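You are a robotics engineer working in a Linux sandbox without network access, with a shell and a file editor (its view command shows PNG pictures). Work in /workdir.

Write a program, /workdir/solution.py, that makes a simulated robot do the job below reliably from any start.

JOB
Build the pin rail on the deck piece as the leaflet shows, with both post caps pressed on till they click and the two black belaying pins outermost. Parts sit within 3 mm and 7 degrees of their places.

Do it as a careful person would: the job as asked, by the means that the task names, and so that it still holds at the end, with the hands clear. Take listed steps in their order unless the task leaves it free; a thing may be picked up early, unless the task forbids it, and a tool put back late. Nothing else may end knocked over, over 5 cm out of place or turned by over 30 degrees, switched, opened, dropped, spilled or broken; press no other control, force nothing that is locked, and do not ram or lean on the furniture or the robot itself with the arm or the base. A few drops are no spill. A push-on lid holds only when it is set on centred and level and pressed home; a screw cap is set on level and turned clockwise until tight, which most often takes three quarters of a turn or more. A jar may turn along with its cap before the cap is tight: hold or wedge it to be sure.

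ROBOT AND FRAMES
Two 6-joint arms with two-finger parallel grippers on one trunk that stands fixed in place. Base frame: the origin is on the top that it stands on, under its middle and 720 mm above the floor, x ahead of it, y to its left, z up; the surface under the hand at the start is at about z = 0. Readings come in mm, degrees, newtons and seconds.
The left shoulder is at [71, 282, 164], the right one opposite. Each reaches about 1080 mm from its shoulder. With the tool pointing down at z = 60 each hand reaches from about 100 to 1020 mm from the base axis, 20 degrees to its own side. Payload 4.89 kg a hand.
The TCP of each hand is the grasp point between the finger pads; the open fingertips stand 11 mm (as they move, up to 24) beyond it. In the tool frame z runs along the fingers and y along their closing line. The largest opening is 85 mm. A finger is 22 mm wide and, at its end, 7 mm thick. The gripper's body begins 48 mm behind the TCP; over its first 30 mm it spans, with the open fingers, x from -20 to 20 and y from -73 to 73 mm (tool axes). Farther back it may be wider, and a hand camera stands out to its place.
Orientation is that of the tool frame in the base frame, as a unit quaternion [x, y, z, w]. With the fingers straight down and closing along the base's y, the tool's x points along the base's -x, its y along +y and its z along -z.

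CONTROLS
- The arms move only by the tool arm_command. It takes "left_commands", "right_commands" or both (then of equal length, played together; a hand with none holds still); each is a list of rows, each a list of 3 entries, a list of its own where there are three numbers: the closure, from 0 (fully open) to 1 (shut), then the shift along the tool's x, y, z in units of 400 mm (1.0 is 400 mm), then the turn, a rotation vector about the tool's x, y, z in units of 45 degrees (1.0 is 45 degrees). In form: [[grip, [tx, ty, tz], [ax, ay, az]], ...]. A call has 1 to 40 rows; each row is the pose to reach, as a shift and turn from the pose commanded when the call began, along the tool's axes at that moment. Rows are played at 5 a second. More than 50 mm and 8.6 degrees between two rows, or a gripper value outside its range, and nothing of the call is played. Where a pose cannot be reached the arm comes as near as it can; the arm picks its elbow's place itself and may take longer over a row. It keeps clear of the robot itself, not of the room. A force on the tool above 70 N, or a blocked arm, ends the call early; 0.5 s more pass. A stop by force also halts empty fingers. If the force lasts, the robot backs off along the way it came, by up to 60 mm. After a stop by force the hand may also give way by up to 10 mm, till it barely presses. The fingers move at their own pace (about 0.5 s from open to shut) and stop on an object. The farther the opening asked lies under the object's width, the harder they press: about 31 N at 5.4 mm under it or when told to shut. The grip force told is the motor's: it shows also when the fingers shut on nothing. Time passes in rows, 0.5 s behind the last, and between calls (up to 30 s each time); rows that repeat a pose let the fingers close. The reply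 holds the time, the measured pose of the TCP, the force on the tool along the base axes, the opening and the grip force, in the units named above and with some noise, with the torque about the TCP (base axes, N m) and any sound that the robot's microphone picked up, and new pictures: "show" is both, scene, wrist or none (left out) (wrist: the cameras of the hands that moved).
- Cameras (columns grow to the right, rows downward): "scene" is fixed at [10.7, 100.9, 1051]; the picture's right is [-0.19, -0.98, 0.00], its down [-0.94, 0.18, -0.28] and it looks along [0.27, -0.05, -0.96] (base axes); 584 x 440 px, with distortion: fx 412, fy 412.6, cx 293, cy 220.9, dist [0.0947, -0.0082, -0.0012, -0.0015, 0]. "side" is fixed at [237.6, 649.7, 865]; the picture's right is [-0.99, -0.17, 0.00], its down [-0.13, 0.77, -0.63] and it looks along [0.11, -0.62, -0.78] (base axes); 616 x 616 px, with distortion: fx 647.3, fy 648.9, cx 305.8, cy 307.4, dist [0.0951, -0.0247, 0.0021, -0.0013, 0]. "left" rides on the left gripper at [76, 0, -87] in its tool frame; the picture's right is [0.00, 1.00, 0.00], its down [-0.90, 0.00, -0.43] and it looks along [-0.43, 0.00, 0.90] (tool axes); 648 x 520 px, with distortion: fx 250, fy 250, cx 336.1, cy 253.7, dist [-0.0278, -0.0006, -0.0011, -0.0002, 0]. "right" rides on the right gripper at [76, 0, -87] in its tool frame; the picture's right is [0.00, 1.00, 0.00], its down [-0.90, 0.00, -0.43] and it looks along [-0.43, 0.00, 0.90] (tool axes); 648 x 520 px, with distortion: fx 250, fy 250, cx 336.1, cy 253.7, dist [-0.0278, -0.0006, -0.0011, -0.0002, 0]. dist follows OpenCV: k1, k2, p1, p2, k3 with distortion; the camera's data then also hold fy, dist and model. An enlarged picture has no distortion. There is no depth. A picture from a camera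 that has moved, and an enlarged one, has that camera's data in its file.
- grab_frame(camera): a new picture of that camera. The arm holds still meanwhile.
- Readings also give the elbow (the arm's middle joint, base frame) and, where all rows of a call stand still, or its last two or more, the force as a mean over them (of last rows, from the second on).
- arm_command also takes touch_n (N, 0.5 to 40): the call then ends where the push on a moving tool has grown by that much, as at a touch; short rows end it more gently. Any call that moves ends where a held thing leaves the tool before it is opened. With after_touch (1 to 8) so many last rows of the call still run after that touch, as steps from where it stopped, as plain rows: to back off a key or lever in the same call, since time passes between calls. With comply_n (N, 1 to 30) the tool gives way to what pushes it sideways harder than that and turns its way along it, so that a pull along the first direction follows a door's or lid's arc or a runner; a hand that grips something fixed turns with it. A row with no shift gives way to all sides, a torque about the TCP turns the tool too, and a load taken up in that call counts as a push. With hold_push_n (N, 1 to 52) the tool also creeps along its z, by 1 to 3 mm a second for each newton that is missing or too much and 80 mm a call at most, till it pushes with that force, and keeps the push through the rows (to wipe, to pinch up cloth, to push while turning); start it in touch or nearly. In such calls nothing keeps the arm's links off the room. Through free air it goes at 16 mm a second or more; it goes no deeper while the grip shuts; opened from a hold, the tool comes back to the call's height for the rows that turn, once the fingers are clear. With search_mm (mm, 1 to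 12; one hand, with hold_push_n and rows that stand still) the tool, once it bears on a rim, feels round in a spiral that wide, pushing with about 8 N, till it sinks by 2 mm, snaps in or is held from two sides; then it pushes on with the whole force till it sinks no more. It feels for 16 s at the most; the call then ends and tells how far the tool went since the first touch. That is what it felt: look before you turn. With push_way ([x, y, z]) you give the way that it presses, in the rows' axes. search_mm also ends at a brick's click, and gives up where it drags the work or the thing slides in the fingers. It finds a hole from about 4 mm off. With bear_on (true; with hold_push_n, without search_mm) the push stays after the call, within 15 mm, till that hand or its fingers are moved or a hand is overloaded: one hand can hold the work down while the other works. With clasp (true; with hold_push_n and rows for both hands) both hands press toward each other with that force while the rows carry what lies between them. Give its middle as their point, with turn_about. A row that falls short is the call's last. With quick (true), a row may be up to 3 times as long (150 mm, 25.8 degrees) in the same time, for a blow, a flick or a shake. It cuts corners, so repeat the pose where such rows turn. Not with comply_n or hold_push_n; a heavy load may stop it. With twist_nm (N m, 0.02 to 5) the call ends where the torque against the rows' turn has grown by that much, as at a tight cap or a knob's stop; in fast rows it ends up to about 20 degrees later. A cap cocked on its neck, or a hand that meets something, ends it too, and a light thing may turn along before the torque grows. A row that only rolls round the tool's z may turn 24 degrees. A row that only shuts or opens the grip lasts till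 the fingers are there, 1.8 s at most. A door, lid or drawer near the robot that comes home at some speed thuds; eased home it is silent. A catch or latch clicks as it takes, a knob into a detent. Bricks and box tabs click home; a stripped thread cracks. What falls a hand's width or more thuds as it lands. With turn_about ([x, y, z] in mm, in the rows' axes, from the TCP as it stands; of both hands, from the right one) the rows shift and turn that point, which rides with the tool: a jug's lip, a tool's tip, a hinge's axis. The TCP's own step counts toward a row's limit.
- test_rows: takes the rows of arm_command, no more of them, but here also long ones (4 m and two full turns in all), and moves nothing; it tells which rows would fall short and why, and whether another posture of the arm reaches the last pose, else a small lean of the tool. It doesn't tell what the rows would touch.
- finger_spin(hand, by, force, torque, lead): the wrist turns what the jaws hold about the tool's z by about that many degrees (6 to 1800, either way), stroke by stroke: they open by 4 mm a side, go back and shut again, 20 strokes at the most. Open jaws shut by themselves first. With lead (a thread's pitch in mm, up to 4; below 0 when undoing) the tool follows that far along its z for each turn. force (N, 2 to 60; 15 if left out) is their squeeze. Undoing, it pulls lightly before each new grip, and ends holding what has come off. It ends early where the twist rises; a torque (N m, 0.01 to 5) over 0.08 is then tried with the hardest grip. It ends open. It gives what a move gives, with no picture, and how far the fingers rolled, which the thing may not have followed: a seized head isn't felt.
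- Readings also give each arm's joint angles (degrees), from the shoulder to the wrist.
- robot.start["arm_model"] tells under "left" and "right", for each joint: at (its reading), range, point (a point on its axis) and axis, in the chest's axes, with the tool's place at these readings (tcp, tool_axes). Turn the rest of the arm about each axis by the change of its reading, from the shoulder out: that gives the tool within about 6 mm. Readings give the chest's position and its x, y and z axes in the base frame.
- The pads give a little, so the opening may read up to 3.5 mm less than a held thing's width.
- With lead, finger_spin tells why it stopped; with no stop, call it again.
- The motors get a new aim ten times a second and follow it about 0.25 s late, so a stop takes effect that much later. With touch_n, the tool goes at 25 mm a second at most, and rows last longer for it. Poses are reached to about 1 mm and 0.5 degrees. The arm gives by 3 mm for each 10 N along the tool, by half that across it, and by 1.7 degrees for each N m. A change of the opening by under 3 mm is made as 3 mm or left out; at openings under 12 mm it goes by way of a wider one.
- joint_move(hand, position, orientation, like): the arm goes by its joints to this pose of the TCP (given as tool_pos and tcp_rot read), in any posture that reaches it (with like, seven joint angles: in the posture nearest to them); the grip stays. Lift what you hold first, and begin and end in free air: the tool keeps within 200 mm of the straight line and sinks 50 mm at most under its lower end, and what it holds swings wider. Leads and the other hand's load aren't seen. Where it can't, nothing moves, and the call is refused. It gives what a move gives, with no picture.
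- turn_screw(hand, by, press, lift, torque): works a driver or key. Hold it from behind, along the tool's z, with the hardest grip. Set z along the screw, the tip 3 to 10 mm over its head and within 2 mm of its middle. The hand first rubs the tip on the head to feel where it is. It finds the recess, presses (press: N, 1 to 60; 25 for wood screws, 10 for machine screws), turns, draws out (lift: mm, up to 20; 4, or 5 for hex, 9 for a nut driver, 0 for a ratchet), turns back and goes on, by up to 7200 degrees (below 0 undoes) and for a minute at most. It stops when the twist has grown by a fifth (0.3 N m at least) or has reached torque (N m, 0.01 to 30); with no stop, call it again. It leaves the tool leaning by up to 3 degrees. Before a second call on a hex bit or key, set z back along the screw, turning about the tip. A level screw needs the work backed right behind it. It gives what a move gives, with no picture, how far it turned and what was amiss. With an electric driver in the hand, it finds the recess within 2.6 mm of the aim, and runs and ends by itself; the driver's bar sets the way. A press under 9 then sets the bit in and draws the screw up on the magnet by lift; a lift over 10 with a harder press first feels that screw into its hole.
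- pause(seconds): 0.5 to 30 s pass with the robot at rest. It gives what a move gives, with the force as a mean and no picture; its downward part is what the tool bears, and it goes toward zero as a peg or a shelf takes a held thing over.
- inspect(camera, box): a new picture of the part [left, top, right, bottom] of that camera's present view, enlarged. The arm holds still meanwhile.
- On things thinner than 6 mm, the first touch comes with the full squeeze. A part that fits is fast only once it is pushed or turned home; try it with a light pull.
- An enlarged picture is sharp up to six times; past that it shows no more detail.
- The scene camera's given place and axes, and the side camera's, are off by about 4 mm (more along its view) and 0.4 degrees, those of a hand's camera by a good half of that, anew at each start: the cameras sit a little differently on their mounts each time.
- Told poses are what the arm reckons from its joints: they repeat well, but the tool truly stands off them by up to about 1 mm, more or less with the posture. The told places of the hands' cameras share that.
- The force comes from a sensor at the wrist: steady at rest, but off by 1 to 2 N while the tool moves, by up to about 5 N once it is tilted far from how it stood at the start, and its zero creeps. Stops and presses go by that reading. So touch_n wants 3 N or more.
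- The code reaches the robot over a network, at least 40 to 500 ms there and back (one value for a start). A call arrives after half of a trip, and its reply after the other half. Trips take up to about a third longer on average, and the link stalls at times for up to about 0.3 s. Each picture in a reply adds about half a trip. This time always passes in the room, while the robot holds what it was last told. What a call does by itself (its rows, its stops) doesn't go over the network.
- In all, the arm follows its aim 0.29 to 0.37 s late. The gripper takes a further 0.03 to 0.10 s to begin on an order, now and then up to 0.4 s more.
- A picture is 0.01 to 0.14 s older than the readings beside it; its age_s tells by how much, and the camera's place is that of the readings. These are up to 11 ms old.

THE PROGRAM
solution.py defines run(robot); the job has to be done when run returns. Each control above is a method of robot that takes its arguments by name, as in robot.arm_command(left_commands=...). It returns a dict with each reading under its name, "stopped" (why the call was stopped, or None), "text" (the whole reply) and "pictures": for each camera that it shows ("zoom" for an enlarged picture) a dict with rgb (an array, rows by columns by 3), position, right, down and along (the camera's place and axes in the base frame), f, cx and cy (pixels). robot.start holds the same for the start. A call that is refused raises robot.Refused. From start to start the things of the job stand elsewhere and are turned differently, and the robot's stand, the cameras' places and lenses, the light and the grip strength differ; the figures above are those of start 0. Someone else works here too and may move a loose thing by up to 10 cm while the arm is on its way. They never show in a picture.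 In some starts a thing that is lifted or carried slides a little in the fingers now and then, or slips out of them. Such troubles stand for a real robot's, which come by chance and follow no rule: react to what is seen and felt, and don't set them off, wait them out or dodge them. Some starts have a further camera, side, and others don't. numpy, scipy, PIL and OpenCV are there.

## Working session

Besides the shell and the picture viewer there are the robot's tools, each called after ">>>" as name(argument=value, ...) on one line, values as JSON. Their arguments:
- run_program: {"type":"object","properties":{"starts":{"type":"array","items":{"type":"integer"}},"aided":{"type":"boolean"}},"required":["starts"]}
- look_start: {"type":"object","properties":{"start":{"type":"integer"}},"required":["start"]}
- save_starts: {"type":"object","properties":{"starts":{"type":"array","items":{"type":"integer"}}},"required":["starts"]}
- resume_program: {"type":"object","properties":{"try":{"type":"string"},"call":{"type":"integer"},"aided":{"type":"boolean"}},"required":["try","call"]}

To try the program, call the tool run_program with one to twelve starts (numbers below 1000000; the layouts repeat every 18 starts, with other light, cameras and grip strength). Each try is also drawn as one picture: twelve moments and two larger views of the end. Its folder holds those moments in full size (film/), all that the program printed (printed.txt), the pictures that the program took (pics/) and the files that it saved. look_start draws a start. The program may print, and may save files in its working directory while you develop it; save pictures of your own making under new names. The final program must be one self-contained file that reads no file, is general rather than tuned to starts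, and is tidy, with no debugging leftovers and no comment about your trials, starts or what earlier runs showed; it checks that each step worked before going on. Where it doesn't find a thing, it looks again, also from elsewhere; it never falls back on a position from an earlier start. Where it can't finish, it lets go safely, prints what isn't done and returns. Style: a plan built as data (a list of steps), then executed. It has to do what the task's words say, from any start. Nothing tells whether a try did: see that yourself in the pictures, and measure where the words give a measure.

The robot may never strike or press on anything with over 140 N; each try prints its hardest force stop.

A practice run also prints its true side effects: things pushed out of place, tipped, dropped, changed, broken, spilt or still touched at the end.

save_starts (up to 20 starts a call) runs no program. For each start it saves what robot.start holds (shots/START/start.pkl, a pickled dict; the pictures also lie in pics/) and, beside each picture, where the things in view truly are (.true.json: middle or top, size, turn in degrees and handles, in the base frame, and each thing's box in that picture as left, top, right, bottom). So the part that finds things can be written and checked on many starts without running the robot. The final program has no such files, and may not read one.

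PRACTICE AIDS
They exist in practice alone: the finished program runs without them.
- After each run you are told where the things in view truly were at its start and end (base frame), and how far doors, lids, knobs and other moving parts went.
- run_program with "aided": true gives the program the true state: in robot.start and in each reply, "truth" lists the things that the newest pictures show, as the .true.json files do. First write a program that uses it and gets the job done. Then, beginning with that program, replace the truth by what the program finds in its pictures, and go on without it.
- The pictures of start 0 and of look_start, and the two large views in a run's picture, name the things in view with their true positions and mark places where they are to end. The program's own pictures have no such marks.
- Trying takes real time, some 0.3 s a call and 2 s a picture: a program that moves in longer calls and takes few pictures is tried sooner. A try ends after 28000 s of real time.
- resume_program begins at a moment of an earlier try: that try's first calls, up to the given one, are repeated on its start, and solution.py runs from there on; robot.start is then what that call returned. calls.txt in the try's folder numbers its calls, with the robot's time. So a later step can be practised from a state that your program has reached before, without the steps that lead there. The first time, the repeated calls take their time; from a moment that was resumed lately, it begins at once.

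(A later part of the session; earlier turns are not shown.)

```bash
cd /workdir && ls && cat build.sh && wc -l src/* && cat x_both.py
```

```text
base.py
build.sh
debug.py
dev.py
ed.py
ex1.py
ex2.py
ex3.py
ex4.py
ex5.py
fake.py
lg.py
mc.py
mcs.sh
mont.py
odd.py
offl.py
pics
runs
shots
solution.py
src
start0
tmp
x_both.py
x_deck.py
x_drop.py
#!/bin/sh
# ./build.sh        -> final solution.py ; ./build.sh dev [extra.py] -> with logging
cd /workdir
if [ "$1" = dev ]; then cat src/*.py debug.py $2 > solution.py; else cat src/*.py > solution.py; fi
python3 -c "import solution" && wc -l solution.py
  215 src/a_geometry.py
  122 src/b_models.py
  401 src/c_vision.py
  300 src/d_arm.py
  279 src/e_bench.py
  256 src/f_planner.py
  401 src/g_job.py
 1974 total


_run2=run
def run(robot):
    exec("\n\n# ======== development only: drops, plus a wrong belief about the deck, plus blind fixed cameras\n_show=Bench.fixtures_show\ndef _blind(s,camera):\n    r=_show(s,camera); _log('>>> fixtures',camera,r,f'{_Q[0]:.2f}',s.deck.pose[:2,3],s.leaflet.pose[:2,3],turn_of(s.leaflet.pose)[2]); return r and camera=='right'\nBench.fixtures_show=_blind\n_att=Builder.attempt; _D={}\ndef _moving(s,step,number):\n    if not _D:\n        _D['rng']=np.random.default_rng(int(s.bench.arm.frame['rgb'].sum())); _D['n']=0; _D['at']=set(_D['rng'].choice(13,2,replace=False))\n    if _D['n'] in _D['at']:\n        r=_D['rng']; d=s.bench.deck.pose; a=r.uniform(0,6.28); m=r.uniform(15,45)\n        step_=(m*np.cos(a),m*np.sin(a),0,0,0,r.uniform(-10,10)); s.slide_build(nudged(np.eye(4),d,step_)); _log('>>> INJECT deck',np.round(step_),step.name)\n    _D['n']+=1\n    return _att(s,step,number)\nBuilder.attempt=_moving\n" if int(robot.start['pictures']['scene']['rgb'].sum())%2 else "\n\n# ======== development only: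 lets go of parts on the way\n_go=Arm.go; _PLAN={}; _RNG=[]\ndef _dropping(s,goal,things):\n    if not _RNG:\n        _RNG.append(np.random.default_rng(int(s.frame['rgb'].sum())))\n        for k in _RNG[0].choice(['post','post','rail','cap','wooden pin','wooden pin','black pin'],3,replace=False): _PLAN[k]=_PLAN.get(k,0)+1\n    if s.load and _PLAN.get(s.load.kind.name) and _RNG[0].random()<.7:\n        route=next(filter(s.can_follow,islice(s.passage(things).routes(s.aim,goal),8)),None)\n        if route:\n            _PLAN[s.load.kind.name]-=1; s.play(route[:1+int(len(route)*_RNG[0].uniform(.1,.9))])\n            _log('>>> INJECT',s.load.kind.name,s.load.centre); load,s.load=s.load,None; s.grip(40); s.load=load; s.grip(0)\n    _go(s,goal,things)\nArm.go=_dropping\n",globals())
    _run2(robot)
```

```bash
cd /workdir && cat src/a_geometry* src/b_models* src/c_vision*
```

```text
"""Builds the pin rail: two posts, the rail, two pressed-on caps and six belaying pins.

The parts are known by shape and colour. Their outlines are fitted to the pictures of
the hand cameras, and every move is checked against the model of the bench that results.
Lengths are in mm and angles in degrees; a pose is a 4 x 4 matrix in the base frame.
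"""
from collections import namedtuple
from contextlib import suppress
from functools import lru_cache
from itertools import islice, product

import cv2
import numpy as np
from numpy.linalg import inv, norm
from scipy.optimize import minimize
from scipy.spatial import ConvexHull
from scipy.spatial.transform import Rotation

# ---------------------------------------------------------------- geometry

UP = np.array([0.0, 0.0, 1.0])


def shift(x=0.0, y=0.0, z=0.0):
    pose = np.eye(4)
    pose[:3, 3] = x, y, z
    return pose


def turn(x=0.0, y=0.0, z=0.0):
    """The pose that turns by a rotation vector."""
    pose = np.eye(4)
    pose[:3, :3] = cv2.Rodrigues(np.radians([x, y, z]))[0]
    return pose


def turn_of(pose):
    return Rotation.from_matrix(pose[:3, :3]).as_rotvec(degrees=True)


def carry(pose, points):
    return np.asarray(points) @ pose[:3, :3].T + pose[:3, 3]


def placed(pose, point):
    """The same orientation at another point."""
    return shift(*(point - pose[:3, 3])) @ pose


def raised(pose, height):
    return shift(z=height) @ pose


def nudged(pose, frame, step):
    """The pose after a shift (step[:3]) and a turn (step[3:]) in the axes of a frame."""
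    return frame @ shift(*step[:3]) @ turn(*step[3:]) @ inv(frame) @ pose


def unit(vectors):
    return vectors / (norm(vectors, axis=-1, keepdims=True) + 1e-12)


def dot(a, b):
    return (a * b).sum(-1)


def angle(a, b):
    return np.degrees(np.arccos(np.clip(unit(a) @ unit(b), -1, 1)))


def swing(a, b):
    """The smallest turn that takes direction a to direction b."""
    return turn(*unit(np.cross(a, b)) * angle(a, b))


def apart(a, b):
    """The distance and the angle between two poses."""
    return norm(a[:3, 3] - b[:3, 3]), norm(turn_of(inv(a) @ b))


def between(a, b, share):
    """The pose that lies a share of the straight way from one pose to another."""
    return shift(*(b - a)[:3, 3] * share) @ a @ turn(*turn_of(inv(a) @ b) * share)


def box(xs, ys, zs):
    return np.array(list(product(xs, ys, zs)), float)


def square(half, z):
    return np.array([[half, half, z], [-half, half, z], [-half, -half, z], [half, -half, z]], float)


def circle(radius, z, sides=24):
    arc = np.arange(sides) * 2 * np.pi / sides
    return np.stack([radius * np.cos(arc), radius * np.sin(arc), np.full(sides, float(z))], 1)


def lathe(ring, *profiles):
    """One convex piece for each profile of (radius, z) pairs."""
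    return [np.vstack([ring(*level) for level in profile]) for profile in profiles]


def swept(points, offsets):
    return (points[:, None] + np.asarray(offsets, float)).reshape(-1, 3)


class Solid:
    """A union of convex pieces of one colour, with sample points along its edges.

    Rims are rings of points, anticlockwise as seen from outside: the edges of holes, and ridges.
    """

    def __init__(self, pieces, colour=None, spacing=1.5, rims=()):
        self.pieces, self.colour = pieces, colour
        self.corners = np.vstack(pieces)
        self.splits = np.cumsum([len(piece) for piece in pieces])[:-1]
        self.low, self.high = self.corners.min(0), self.corners.max(0)
        planes, edges = [], []
        for piece in pieces:
            hull = ConvexHull(piece)
            normals = hull.equations[:, :3]
            planes.append(np.unique(hull.equations.round(5), axis=0))
            for face, k in product(range(len(normals)), range(3)):
                other = hull.neighbors[face, k]
                if face < other and normals[face] @ normals[other] < 0.9999:
                    a, b = piece[np.delete(hull.simplices[face], k)]
                    edges.append((a, b, normals[face], normals[other], False))
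        for ring in rims:
            normal = unit(np.cross(ring[1] - ring[0], ring[2] - ring[1]))
            for a, b in zip(ring, np.roll(ring, -1, 0)):
                edges.append((a, b, normal, unit(np.cross(normal, b - a)), True))
        self.planes = np.vstack(planes)
        self.firsts = np.cumsum([0] + [len(group) for group in planes[:-1]])
        samples = []
        for a, b, one, two, rim in edges:
            count = int(np.ceil(norm(b - a) / (1.5 if rim else spacing)))
            samples += [(a + (b - a) * (k + 0.5) / count, unit(b - a), one, two, rim)
                        for k in range(count)]
        self.points, self.tangents, self.one, self.two, self.rim = map(np.array, zip(*samples))

    def distance(self, points, reach):
        """The distance of each point from the solid, negative inside, and at most reach."""
        result = np.full(len(points), float(reach))
        near = ((points > self.low - reach) & (points < self.high + reach)).all(1)
        if near.any():
            heights = points[near] @ self.planes[:, :3].T + self.planes[:, 3]
            result[near] = np.maximum.reduceat(heights, self.firsts, 1).min(1)
        return np.minimum(result, reach)

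    def entry(self, eye, points):
        """The share of the way from the eye to each point at which the solid is entered."""
        slopes = (points - eye) @ self.planes[:, :3].T + 1e-12
        shares = -(self.planes[:, :3] @ eye + self.planes[:, 3]) / slopes
        first = np.maximum.reduceat(np.where(slopes < 0, shares, -np.inf), self.firsts, 1)
        last = np.minimum.reduceat(np.where(slopes > 0, shares, np.inf), self.firsts, 1)
        return np.where((first < last) & (first > 0), first, np.inf).min(1)

    def outline(self, eye):
        """Points on the outline and on the rims, and the way out at each."""
        rays = unit(self.points - eye)
        one, two = dot(self.one, rays), dot(self.two, rays)
        keep = np.where(self.rim, one < -0.3, one * two < 0)
        points, rim = self.points[keep], self.rim[keep]
        out = unit(np.cross(self.tangents[keep], rays[keep]))
        out *= np.sign(dot(out, self.two[keep] + self.one[keep] * ~rim[:, None]))[:, None]
        free = self.entry(eye, points + 0.1 * out) >= np.where(rim, 0.995, np.inf)
        return points[free], out[free], rim[free]


class Body:
    """Solids at a pose; a part of the kit also has a kind."""

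    def __init__(self, solids, pose=np.eye(4), kind=None):
        self.solids, self.pose, self.kind = solids, pose, kind
        self.corners = np.vstack([solid.corners for solid in solids])
        self.middle = (self.corners.min(0) + self.corners.max(0)) / 2
        self.radius = norm(self.corners - self.middle, axis=1).max()
        self.ends = box((0,), (0,), (self.corners[:, 2].min(), self.corners[:, 2].max()))

    @property
    def centre(self):
        return carry(self.pose, self.middle)

    @property
    def extent(self):
        return carry(self.pose, self.corners)

    @property
    def points(self):
        return carry(self.pose, np.vstack([self.corners] + [solid.points for solid in self.solids]))

    def at(self, pose):
        return Body(self.solids, pose, self.kind)

    def distance(self, points, reach):
        local = carry(inv(self.pose), points)
        return np.min([solid.distance(local, reach) for solid in self.solids], 0)

    def clears(self, points, margin):
        return self.distance(points, margin).min() >= margin

    def hides(self, eye, points):
        back = inv(self.pose)
        eye, points = carry(back, eye), carry(back, points)
        return np.min([solid.entry(eye, points) for solid in self.solids], 0) < 0.99

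    def meets(self, other, margin):
        """Whether two bodies come nearer to each other than the margin."""
        mine, theirs = self.extent, other.extent
        if max((mine.min(0) - theirs.max(0)).max(), (theirs.min(0) - mine.max(0)).max()) > margin:
            return False
        return not (other.clears(self.points, margin) and self.clears(other.points, margin))


# ---------------------------------------------------------------- the kit and the robot

BOARD_TOP = 9.0
DECK_ON_BOARD = shift(x=-10, z=26)
MORTISES = (-104, 104)
PIN_HOLES = (-70, -42, -14, 14, 42, 70)
CAP_HEIGHT = 24.4


def block(half, low, high, bevel=0.6):
    """A square block with eased edges."""
    inner = (bevel - half, half - bevel)
    return swept(box(inner, inner, (low + bevel, high - bevel)),
                 np.vstack([np.eye(3), -np.eye(3)]) * bevel)


def post_solids():
    blocks = [block(11, 15, 36), block(11, 70, 80)]
    tenons = lathe(square, [(5.5, 0), (7, 1.5), (7, 15)], [(6, 80), (6, 92.5), (4.5, 94)])
    turning = lathe(circle, [(10, 36), (7, 40)], [(7, 40), (10.5, 50), (7, 66)], [(7, 66), (10, 70)])
    stud = lathe(circle, [(3, 94), (3, 100.5), (1.8, 102.2)])
    return [Solid(blocks + tenons + turning, "red"), Solid(stud, "brass", 0.8)]


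def rail_solids():
    """The rail lies along z; its holes run along x."""
    faces = [turn(y=90), turn(y=-90)]
    bar = carry(faces[0], swept(box((-117, 117), (-10, 10), (-7, 7)), circle(3, 0, 12)))
    holes = [square(6.35, 7) + (at, 0, 0) for at in MORTISES]
    holes += [circle(3.3, 7, 16) + (at, 0, 0) for at in PIN_HOLES]
    return [Solid([bar], "brown", 3, [carry(face, ring) for face in faces for ring in holes])]


def cap_solids():
    shoulder, belly, crown = ridges = (10, 12), (8, 18.4), (6.5, 22.4)
    pieces = lathe(circle, [(10, 0), shoulder, (6, 14.4)],
                   [(6, 14.4), belly, crown, (2, CAP_HEIGHT)])
    return [Solid(pieces, "brass", rims=[circle(*ridge) for ridge in ridges])]


def pin_solids(colour):
    return [Solid(lathe(circle, [(1.4, 0), (3, 3), (3, 32)], [(5.5, 32), (5.5, 34), (3.8, 37)],
                        [(3.8, 37), (6, 53), (4.8, 59), (1.8, 61)]), colour)]


def holders(spots, half, height, bore):
    """The sockets on the board in which parts stand upright."""
    solid = Solid(lathe(square, [(half, 0), (half, height)]), "grey", rims=[square(bore, height)])
    return [Body([solid], shift(x, y)) for x, y in spots]


# A kind of part has its long axis along z.
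#   spins and flips: the turns about z and about x that leave it the same
#   grips: where along z it is held for seating, and depth: how far from the fingertips
#   push: the force in N that ends its descent into a seat
Kind = namedtuple("Kind", "name solids spins flips grips depth push holders")
ROUND = range(0, 360, 30)
POST = Kind("post", post_solids(), (0, 90, 180, 270), (0,), (75,), 19, 12,
            holders([(50, 175), (50, 230)], 13, 12, 7.3))
RAIL = Kind("rail", rail_solids(), (0, 180), (0, 180), (0, 18, -18, 36, -36, 55, -55), 5, 8, [])
CAP = Kind("cap", cap_solids(), ROUND, (0,), (6, 9), 4, 6, [])
WOODEN_PIN = Kind("wooden pin", pin_solids("yellow"), ROUND, (0,), (52,), 13, 4,
                  holders(product((-75, -10, 55), (-175, -230)), 10, 22, 3.3))
BLACK_PIN = WOODEN_PIN._replace(name="black pin", solids=pin_solids("black"))

BOARD = [Solid([box((-125, 125), (-260, 260), (-0.5, 0))], "blue", 8),
         Solid([box((-125, 125), (-260, 260), (-BOARD_TOP, -0.5))]
               + [holder.extent for holder in POST.holders + WOODEN_PIN.holders], None, 5)]
DECK = [Solid([box((-35, 35), (-125, 125), (-16, 0))], "tan", 3,
              [square(7.2, 0) + (0, at, 0) for at in MORTISES]),
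        Solid([box((-35, 35), (-125, 125), (-26, -16))], None, 5)]
SHEET = np.array([[-96, -210, 3], [-96, 210, 3], [56, 210, 265], [56, -210, 265]], float)
LEAFLET = [Solid([swept(np.vstack([SHEET, box((-96, 97), (-210, 210), (0,))]), square(5, 0))],
                 None, 10)]
TRUNK = [Solid(lathe(circle, [(52, 0), (52, 80)])
               + [box((-100, 78), (-32, 32), (75, 115)),
                  swept(square(22, 0), [(-12, 0, 110), (-130, 0, 620)])], None, 8)]

OPEN = 85
DOWN = turn(y=180)
LINK_RADIUS = 60
RIGHT_WALL = -515


def room(front, right):
    """The bench top, and the nearest that the walls of its corner can be."""
    across, along, high = (-900, 900), (-400, 1200), (0, 900)
    return [Body([Solid([slab], None, 400)]) for slab in (
        box(along, across, (-200, 0)), box((front, front + 400), across, high),
        box(along, (right - 400, right), high))]


def fingertip(gap):
    """How far the fingertips stand beyond the TCP at an opening."""
    return np.sqrt(57.15 ** 2 - (gap / 2 - 5.2) ** 2) - 32.8


def pads(gap):
    """The two finger plates as they look, with their rounded tips."""
    tip, rounding = fingertip(gap), carry(turn(x=90), circle(5, 0))
    faces = (gap / 2, gap / 2 + 6.5)
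    plate = np.vstack([swept(box((-6, 6), faces, (tip - 5,)), rounding),
                       box((-11, 11), faces, (tip - 37.5,))])
    return [Solid([plate, plate * (1, -1, 1)], "finger", 1.0)]


@lru_cache(maxsize=None)
def gripper(gap):
    """The room that the hand takes up: the finger plates, and the rest."""
    tip, y = fingertip(gap), gap / 2
    plate = box((-11, 11), (y, y + 7), (tip - 38, tip))
    finger = [box((-9, 9), (y + 6, y + 14), (tip - 40, tip - 5)),
              np.vstack([box((-20, 20), (y + 2, y + 14), (tip - 37,)),
                         box((-20, 20), (y + 31,), (tip - 42,)),
                         box((-20, 20), (8, 62 + y / 4), (tip - 84, tip - 102))])]
    rest = [box((-20, 20), (-20, 20), (-85, -48)), box((-58, 0), (-19, 19), (-124, -83)),
            np.vstack([circle(40, -78, 12), circle(40, -170, 12)]),
            box((38, 101), (-17, 17), (-130, -85))]
    return [Solid([plate, plate * (1, -1, 1)], None, 2.5),
            Solid(finger + [piece * (1, -1, 1) for piece in finger] + rest, None, 5)]


# ---------------------------------------------------------------- seeing

# A colour is a test on log(red / green), log(green / blue) and brightness beside the deck's.
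COLOURS = {
    "blue": lambda u, v, light: u + 0.5 * v < -0.07,
    "grey": lambda u, v, light: (abs(u) < 0.08) & (abs(v - 0.04) < 0.08) & (light > 0.3),
    "tan": lambda u, v, light: (u > 0.07) & (u < 0.33) & (v > 0.2) & (v < 0.48) & (light > 0.35),
    "red": lambda u, v, light: (u > 0.45) & (u > 2.1 * v),
    "brown": lambda u, v, light: (u > 0.27) & (u > np.minimum(v + 0.03, 0.6 * v + 0.15))
                                 & (u < 2.5 * v),
    "brass": lambda u, v, light: v > np.clip(1.6 * u + 0.28, 0.25, np.maximum(0.62, 1.4 * u)),
    "yellow": lambda u, v, light: (v > np.clip(1.5 * u + 0.14, 0.44, 0.7)) & (v < 1) & (u > 0.03)
                                  & (u < 0.5),
    "black": lambda u, v, light: (light < 0.5) & (u > -0.1) & (u < 0.36)
                                 & (v < 0.5 * u + np.where(light < 0.2, 0.12, 0.015)),
    "finger": lambda u, v, light: (light < 0.7) & (abs(u - 0.06) < 0.14) & (v < 0.2),
}
LOOKALIKE = {"red": "brown", "brown": "red", "brass": "yellow", "yellow": "brass"}
DECK_HUE = np.array([0.2, 0.31])
CELL = 4
FINE = (1.5, 1, 0.5, 0.5)
WIDE = (4, 3) + FINE
< truncated lines 360-451 >
...se[:3, :3].T
        depths = dot(point - self.eye, normal) / np.maximum(rays @ normal, 1e-3)
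        return self.eye + rays * depths[..., None]

    def silhouette(self, solid, pose):
        canvas = np.zeros(self.size[::-1] // CELL, np.uint8)
        corners = carry(pose, solid.corners)
        if ((corners - self.eye) @ self.pose[:3, 2]).min() > 1:
            pixels = np.int32(np.clip((self.pixels(corners) + 0.5) / CELL - 0.5, -3e3, 3e3) * 16)
            for piece in np.split(pixels, solid.splits):
                cv2.fillConvexPoly(canvas, cv2.convexHull(piece), 1, cv2.LINE_8, 4)
        return canvas > 0

    def evidence(self, body, normal):
        """A coarse picture: 1 where it has a body's colour, -1 where not, 0 where it can't tell."""
        colour, cells = body.solids[0].colour, self.cells(body.centre, normal)
        whole = self.mask(colour)[:cells.shape[0] * CELL, :cells.shape[1] * CELL]
        votes = 2 * cv2.resize(whole, cells.shape[1::-1], interpolation=cv2.INTER_AREA) - 1
        coloured = [other for other in self.blockers if other.solids[0].colour]
        for other in coloured:
            for solid in other.solids:
                if other is not body and solid.colour in (colour, LOOKALIKE.get(colour, colour)):
                    taken = cv2.dilate(np.uint8(self.silhouette(solid, other.pose)), None)
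                    votes[(taken > 0) & (votes > 0)] = 0
        for chosen, bodies in ((votes > 0, coloured), (votes < 0, [body])):
            votes[chosen] *= self.shows(cells[chosen], *bodies)
        return votes


def find_edges(view, body, solid, reach):
    """Outline points of a solid, the way out at each, and how far out the picture has its edge.

    The distance is NaN where the picture shows no edge within reach.
    """
    points, out, rim = solid.outline(carry(inv(body.pose), view.eye))
    points, out = carry(body.pose, points), out @ body.pose[:3, :3].T
    keep = view.shows(points + 0.5 * out, body) & ~(rim & (reach > max(FINE)))
    others = [other for other in body.solids if other is not solid]
    if others and keep.any():
        keep[keep] = ~Body(others, body.pose).hides(view.eye, (points + 0.3 * out)[keep])
    points, out, rim = points[keep], out[keep], rim[keep]
    if len(points) == 0:
        return points, out, np.zeros(0)
    grain = view.grain(points)
    count = int(np.clip(reach / np.median(grain), 3, 30)) + 3
    ticks = np.arange(-count, count + 1)
    pitch = np.maximum(grain, reach / 30)
    across = points[:, None] + (pitch[:, None] * ticks)[..., None] * out[:, None]
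    rgb = view.sample(view.rgb, across)
    member = view.sample(view.mask(solid.colour), across)
    slope = norm(np.gradient(rgb, axis=1), axis=2)
    strength = slope / (rgb.mean(2) + 25)
    before, after = np.roll(slope, 1, 1), np.roll(slope, -1, 1)
    inside = (np.roll(member, 2, 1) + np.roll(member, 3, 1)) / 2
    outside = (np.roll(member, -2, 1) + np.roll(member, -3, 1)) / 2 * ~rim[:, None]
    merit = (np.minimum(strength, 0.12) * (0.15 + inside) * (1.3 - outside)
             * np.exp(-(ticks / count) ** 2) * (abs(ticks) <= count - 3)
             * ((slope >= before) & (slope > after) & (strength > 0.04)))
    best = np.arange(len(points)), merit.argmax(1)
    peak = (after - before)[best] / (2 * (2 * slope - before - after)[best] + 1e-9)
    return points, out, np.where(merit[best] > 0, (ticks[best[1]] + peak) * pitch, np.nan)


def levers(frame, points, out):
    """How far each point moves along its direction for a step in a frame."""
    moments = np.radians(np.cross(points - frame[:3, 3], out))
    return np.hstack([out @ frame[:3, :3], moments @ frame[:3, :3]])


def fit(sights, free, reaches=WIDE):
    """Moves bodies and cameras until the outlines lie on the edges in the pictures.

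    Sights are (view, body) pairs; free gives the freedom of each body or view that may move.
    In each sight the body may also look a little thicker or thinner than it is.
    Returns the share of the visible outline that then lies on an edge.
    """
    starts = {thing: thing.pose for thing in free}
    slots = {freedom: len(sights) + 6 * k + np.arange(6)
             for k, freedom in enumerate(dict.fromkeys(free.values()))}
    spreads = np.concatenate([[EDGE_BIAS] * len(sights)] + [freedom.spread for freedom in slots])
    state = np.zeros(len(spreads))
    for reach in reaches:
        rows, gaps, grains = [], [], []
        for k, (view, body) in enumerate(sights):
            for solid in (solid for solid in body.solids if solid.colour):
                points, out, gap = find_edges(view, body, solid, reach)
                row = np.zeros((len(points), len(state)))
                row[:, k] = 1
                for thing, sign in ((body, 1), (view, -1)):
                    if thing in free:
                        row[:, slots[free[thing]]] = sign * levers(free[thing].frame, points, out)
                rows.append(row)
                gaps.append(gap)
                grains.append(view.grain(points))
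        rows, gaps = np.vstack(rows), np.concatenate(gaps)
        noise = np.hypot(0.12, 0.5 * np.concatenate(grains))
        found, gaps = np.isfinite(gaps), np.nan_to_num(gaps)
        step = np.zeros(len(state))
        for slack in (1, 0.5, 0.25, 0.1, 0.1):
            misses = (gaps - rows @ step) / np.maximum(noise, slack * reach)
            weighted = rows.T * found / (1 + misses ** 2) / (2 * noise) ** 2
            step = np.linalg.solve(weighted @ rows + np.diag(spreads ** -2),
                                   weighted @ gaps - state / spreads ** 2)
        state[len(sights):] += step[len(sights):]
        for thing, start in starts.items():
            thing.pose = nudged(start, free[thing].frame, state[slots[free[thing]]])
    return (found & (abs(gaps - rows @ step) < 2.5 * noise)).sum() / max(len(gaps), 15)


def filled(views, body):
    """The share of what should be seen of a body that has its colour."""
    solid = body.solids[0]
    points = carry(body.pose, solid.points * (0.7, 0.7, 1))
    samples = np.concatenate([view.sample(view.mask(solid.colour), points[None])[0]
                              [view.shows(points, body)] for view in views])
    return samples.sum() / max(len(samples), 15)


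def match(views, body, freedom, reaches=WIDE):
    """Fits a body to the pictures and tells how well they bear it out, from 0 to 1."""
    poses = [view.pose for view in views]
    play = dict.fromkeys(views[1:], Freedom(shift(*body.centre), 0.3, 0.3, 0.3, 0.1, 0.1, 0.1))
    share = fit([(view, body) for view in views], {body: freedom, **play}, reaches)
    share *= min(1, filled(views, body) / 0.5)
    for view, pose in zip(views, poses):
        view.pose = pose
    return share


class Search:
    """A search for a body in pictures, from guesses that may be far off."""

    def __init__(self, views, body, is_possible=lambda body: True):
        self.views, self.body, self.is_possible = views, body, is_possible
        self.best = Find(0, 0, body.pose, None)
        self.evidence = {view: view.evidence(body, view.pose[:3, 2]) for view in views}

    def overlap(self, pose):
        """How well the body's silhouettes at a pose cover its colour."""
        return sum(votes[view.silhouette(self.body.solids[0], pose)].sum()
                   for view, votes in self.evidence.items())

    def improve(self, pose, freedom):
        """A pose nearby at which the silhouettes cover the colour better."""
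        def loss(step):
            moved = nudged(pose, freedom.frame, step * freedom.spread)
            return 0.001 * step @ step - self.overlap(moved) / area

        area = sum(view.silhouette(self.body.solids[0], pose).sum() for view in self.views) + 1
        best = np.zeros(6)
        for size in (1.0, -0.5):
            options = {"initial_simplex": best + size * np.eye(7, 6, -1), "maxfev": 150}
            best = minimize(loss, best, method="Nelder-Mead", options=options).x
        return nudged(pose, freedom.frame, best * freedom.spread)

    def try_out(self, pose, freedom, trust=1.0):
        for reaches in (FINE, WIDE):
            self.body.pose = pose
            sureness = match(self.views, self.body, freedom, reaches)
            merit = trust * sureness ** 2 * self.overlap(self.body.pose)
            if merit > self.best.merit and self.is_possible(self.body):
                self.best = Find(merit, sureness, self.body.pose, freedom)

    def conclude(self, tries=30):
        """Looks round a doubtful find for a better; leaves the body there, and tells how sure."""
        dice = np.random.default_rng(0)
        for _ in range(tries):
            _, sureness, pose, freedom = self.best
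            if not 0.25 < sureness < SURE:
                break
            steps = dice.normal(0, 2.5 * freedom.spread, (10, 6))
            self.try_out(max((nudged(pose, freedom.frame, step) for step in steps),
                             key=self.overlap), freedom)
        self.body.pose = self.best.pose
        return self.best.sureness


def track(views, body, freedom, guesses=()):
    """Finds a body where it is thought to be, or near one of the other poses guessed."""
    search, start = Search(views, body), body.pose
    search.try_out(start, freedom, 1.15)
    for guess in sorted([start, *guesses], key=search.overlap)[-3:]:
        search.try_out(search.improve(guess, freedom), freedom)
    return search.conclude()


def find_held(views, part, hand):
    """Finds a part that may have slid or turned between the fingers of a hand."""
    pinch = hand @ shift(z=12)
    low, high = (inv(part.pose) @ pinch)[2, 3] - part.ends[::-1, 2]
    across = np.cross(hand[:3, 1], part.pose[:3, 2])
    guesses = [nudged(shift(*aside * across) @ part.pose @ shift(z=along), pinch,
                      (0, 0, 0, 0, tilt, 0))
               for aside, along, tilt in box(range(-18, 19, 6), np.arange(low - 12, high + 12, 6),
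                                             range(-60, 61, 15))]
    return track(views, part, Freedom(pinch, 2, 0.5, 2, 1, 3, 1), guesses)


def resting(part, heading):
    """Poses about its middle in which a part may stand, or lie more or less along a heading."""
    ways = [(yaw, 0, 0) for yaw in range(0, 360, 45)]
    ways += product((0, 180), (-35, -15, 15, 35), (0,))
    ways += product((0, 180), (0,), part.radius * np.array([-0.6, -0.3, 0.3, 0.6]))
    lying = [turn(z=heading + yaw) @ turn(y=90 + pitch) @ shift(z=along)
             for yaw, pitch, along in ways]
    return [pose @ shift(*-part.middle) for pose in [np.eye(4)] + lying]


def may_rest(part):
    """Whether a part is neither on its head nor sunk into the bench."""
    return angle(part.pose[:3, 2], UP) < 135 and part.extent[:, 2].min() > -6


def blobs(view, kind, height):
    """Patches of colour that may be a part of this kind at about this height."""
    part = Body(kind.solids, kind=kind)
    part.pose = shift(z=height - part.middle[2])
    votes, cells = view.evidence(part, -UP), view.cells(part.centre, -UP)
    count, labels = cv2.connectedComponents(cv2.dilate(np.uint8(votes > 0), None))
    side = np.ptp(part.corners, axis=0)[1:].prod()
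    for label in range(1, count):
        patch = (labels == label) & (votes > 0)
        spot, size = cells[patch].mean(0), patch.sum()
        if size > 2 and 0.12 < size * (CELL * view.grain(spot)) ** 2 / side < 3:
            x, y = np.linalg.eigh(np.cov(cells[patch][:, :2].T))[1][:, 1]
            heading = np.degrees(np.arctan2(y, x))
            best = max(votes[view.silhouette(kind.solids[0], shift(*spot) @ pose)].sum()
                       for pose in resting(part, heading))
            yield Blob(best / size, spot, heading)


def locate(views, kind, near):
    """The part of this kind that two pictures show near a point, or None."""
    part = Body(kind.solids, kind=kind)
    part.pose = shift(*near - part.middle)
    search, guesses = Search(views, part, may_rest), []
    for view in views:
        found = sorted(blobs(view, kind, near[2]),
                       key=lambda blob: norm(blob.spot - near) - 50 * blob.likeness)
        for blob, height in product(found[:2], range(5, 140, 8)):
            spot = view.eye + (blob.spot - view.eye) * (height - view.eye[2]) / (near - view.eye)[2]
            guesses.append([shift(*spot) @ pose for pose in resting(part, blob.heading)])
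    if not guesses:
        return None
    upright, *lying = (max(poses, key=search.overlap) for poses in zip(*guesses))
    for guess, lean in [(upright, 1)] + [(pose, 8) for pose in sorted(lying, key=search.overlap)[-4:]]:
        frame = guess @ shift(*part.middle)
        rough = search.improve(guess, Freedom(frame, 4, 4, 3 + part.radius / 10, lean, lean, 1))
        for spin in (0,) if kind.spins is ROUND else range(0, kind.spins[1], 15):
            frame = rough @ shift(*part.middle)
            search.try_out(rough @ turn(z=spin), Freedom(frame, 3, 3, 3, lean / 2, lean / 2, 6))
    return part if search.conclude() > FOUND else None


def find_board(view):
    """The board's pose: a blue field with the tan deck on it, as seen from above."""
    grid = box(range(-100, 900, 5), range(-600, 600, 5), (BOARD_TOP,)).reshape(200, -1, 3)
    redness = hues(view.sample(view.rgb, grid))[..., 0]
    redness = np.clip(redness - np.median(redness[20:140, 30:-30]), -0.12, 0.12)
    patch = box(range(-290, 291, 5), range(-290, 291, 5), (0,)).reshape(117, 117, 3)
    results = []
    for yaw in range(-90, 90, 3):
        x, y = abs(carry(turn(z=-yaw), patch)[..., :2]).transpose(2, 0, 1)
        template = np.float32(3.0 * ((x < 35) & (y < 125)) - ((x < 125) & (y < 260)))
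        _, score, _, (column, row) = cv2.minMaxLoc(cv2.filter2D(redness, -1, template))
        results.append((score, shift(*grid[row, column]) @ turn(z=yaw)))
    return max(results, key=lambda result: result[0])[1]


def find_leaflet(view, board):
    """The leaflet's contrast and pose: a sheet beyond the board, brighter than what is round it."""
    ends = np.roll(SHEET, -1, 0)
    rim = np.concatenate(np.linspace(SHEET, ends, 18)[1:-1])
    inward = np.tile(unit(np.roll(ends - SHEET, -1, 0)), (16, 1)) * 4
    cells = view.cells(SHEET.mean(0), -UP)
    veil = np.where(view.shows(cells.reshape(-1, 3)), 0, np.nan).reshape(cells.shape[:2])
    tones = np.log(view.rgb.sum(2) + 30) + cv2.resize(np.float32(veil), view.rgb.shape[1::-1])
    spots = box(range(232, 420, 4), range(-240, 241, 4), (0,)) + (*board.pose[:2, 3], 0)
    results = []
    for yaw in np.arange(-21, 22, 1.5):
        inner, outer = (view.sample(tones, spots[:, None] + carry(turn(z=yaw), rim + side * inward))
                        for side in (1, -1))
        steps = np.clip(inner - outer, -0.03, 0.12)
        scores = np.nansum(steps, 1) / np.maximum(np.isfinite(steps).sum(1), len(rim) / 2)
        results.append((scores.max(), shift(*spots[scores.argmax()]) @ turn(z=yaw)))
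    return max(results, key=lambda result: result[0])
```

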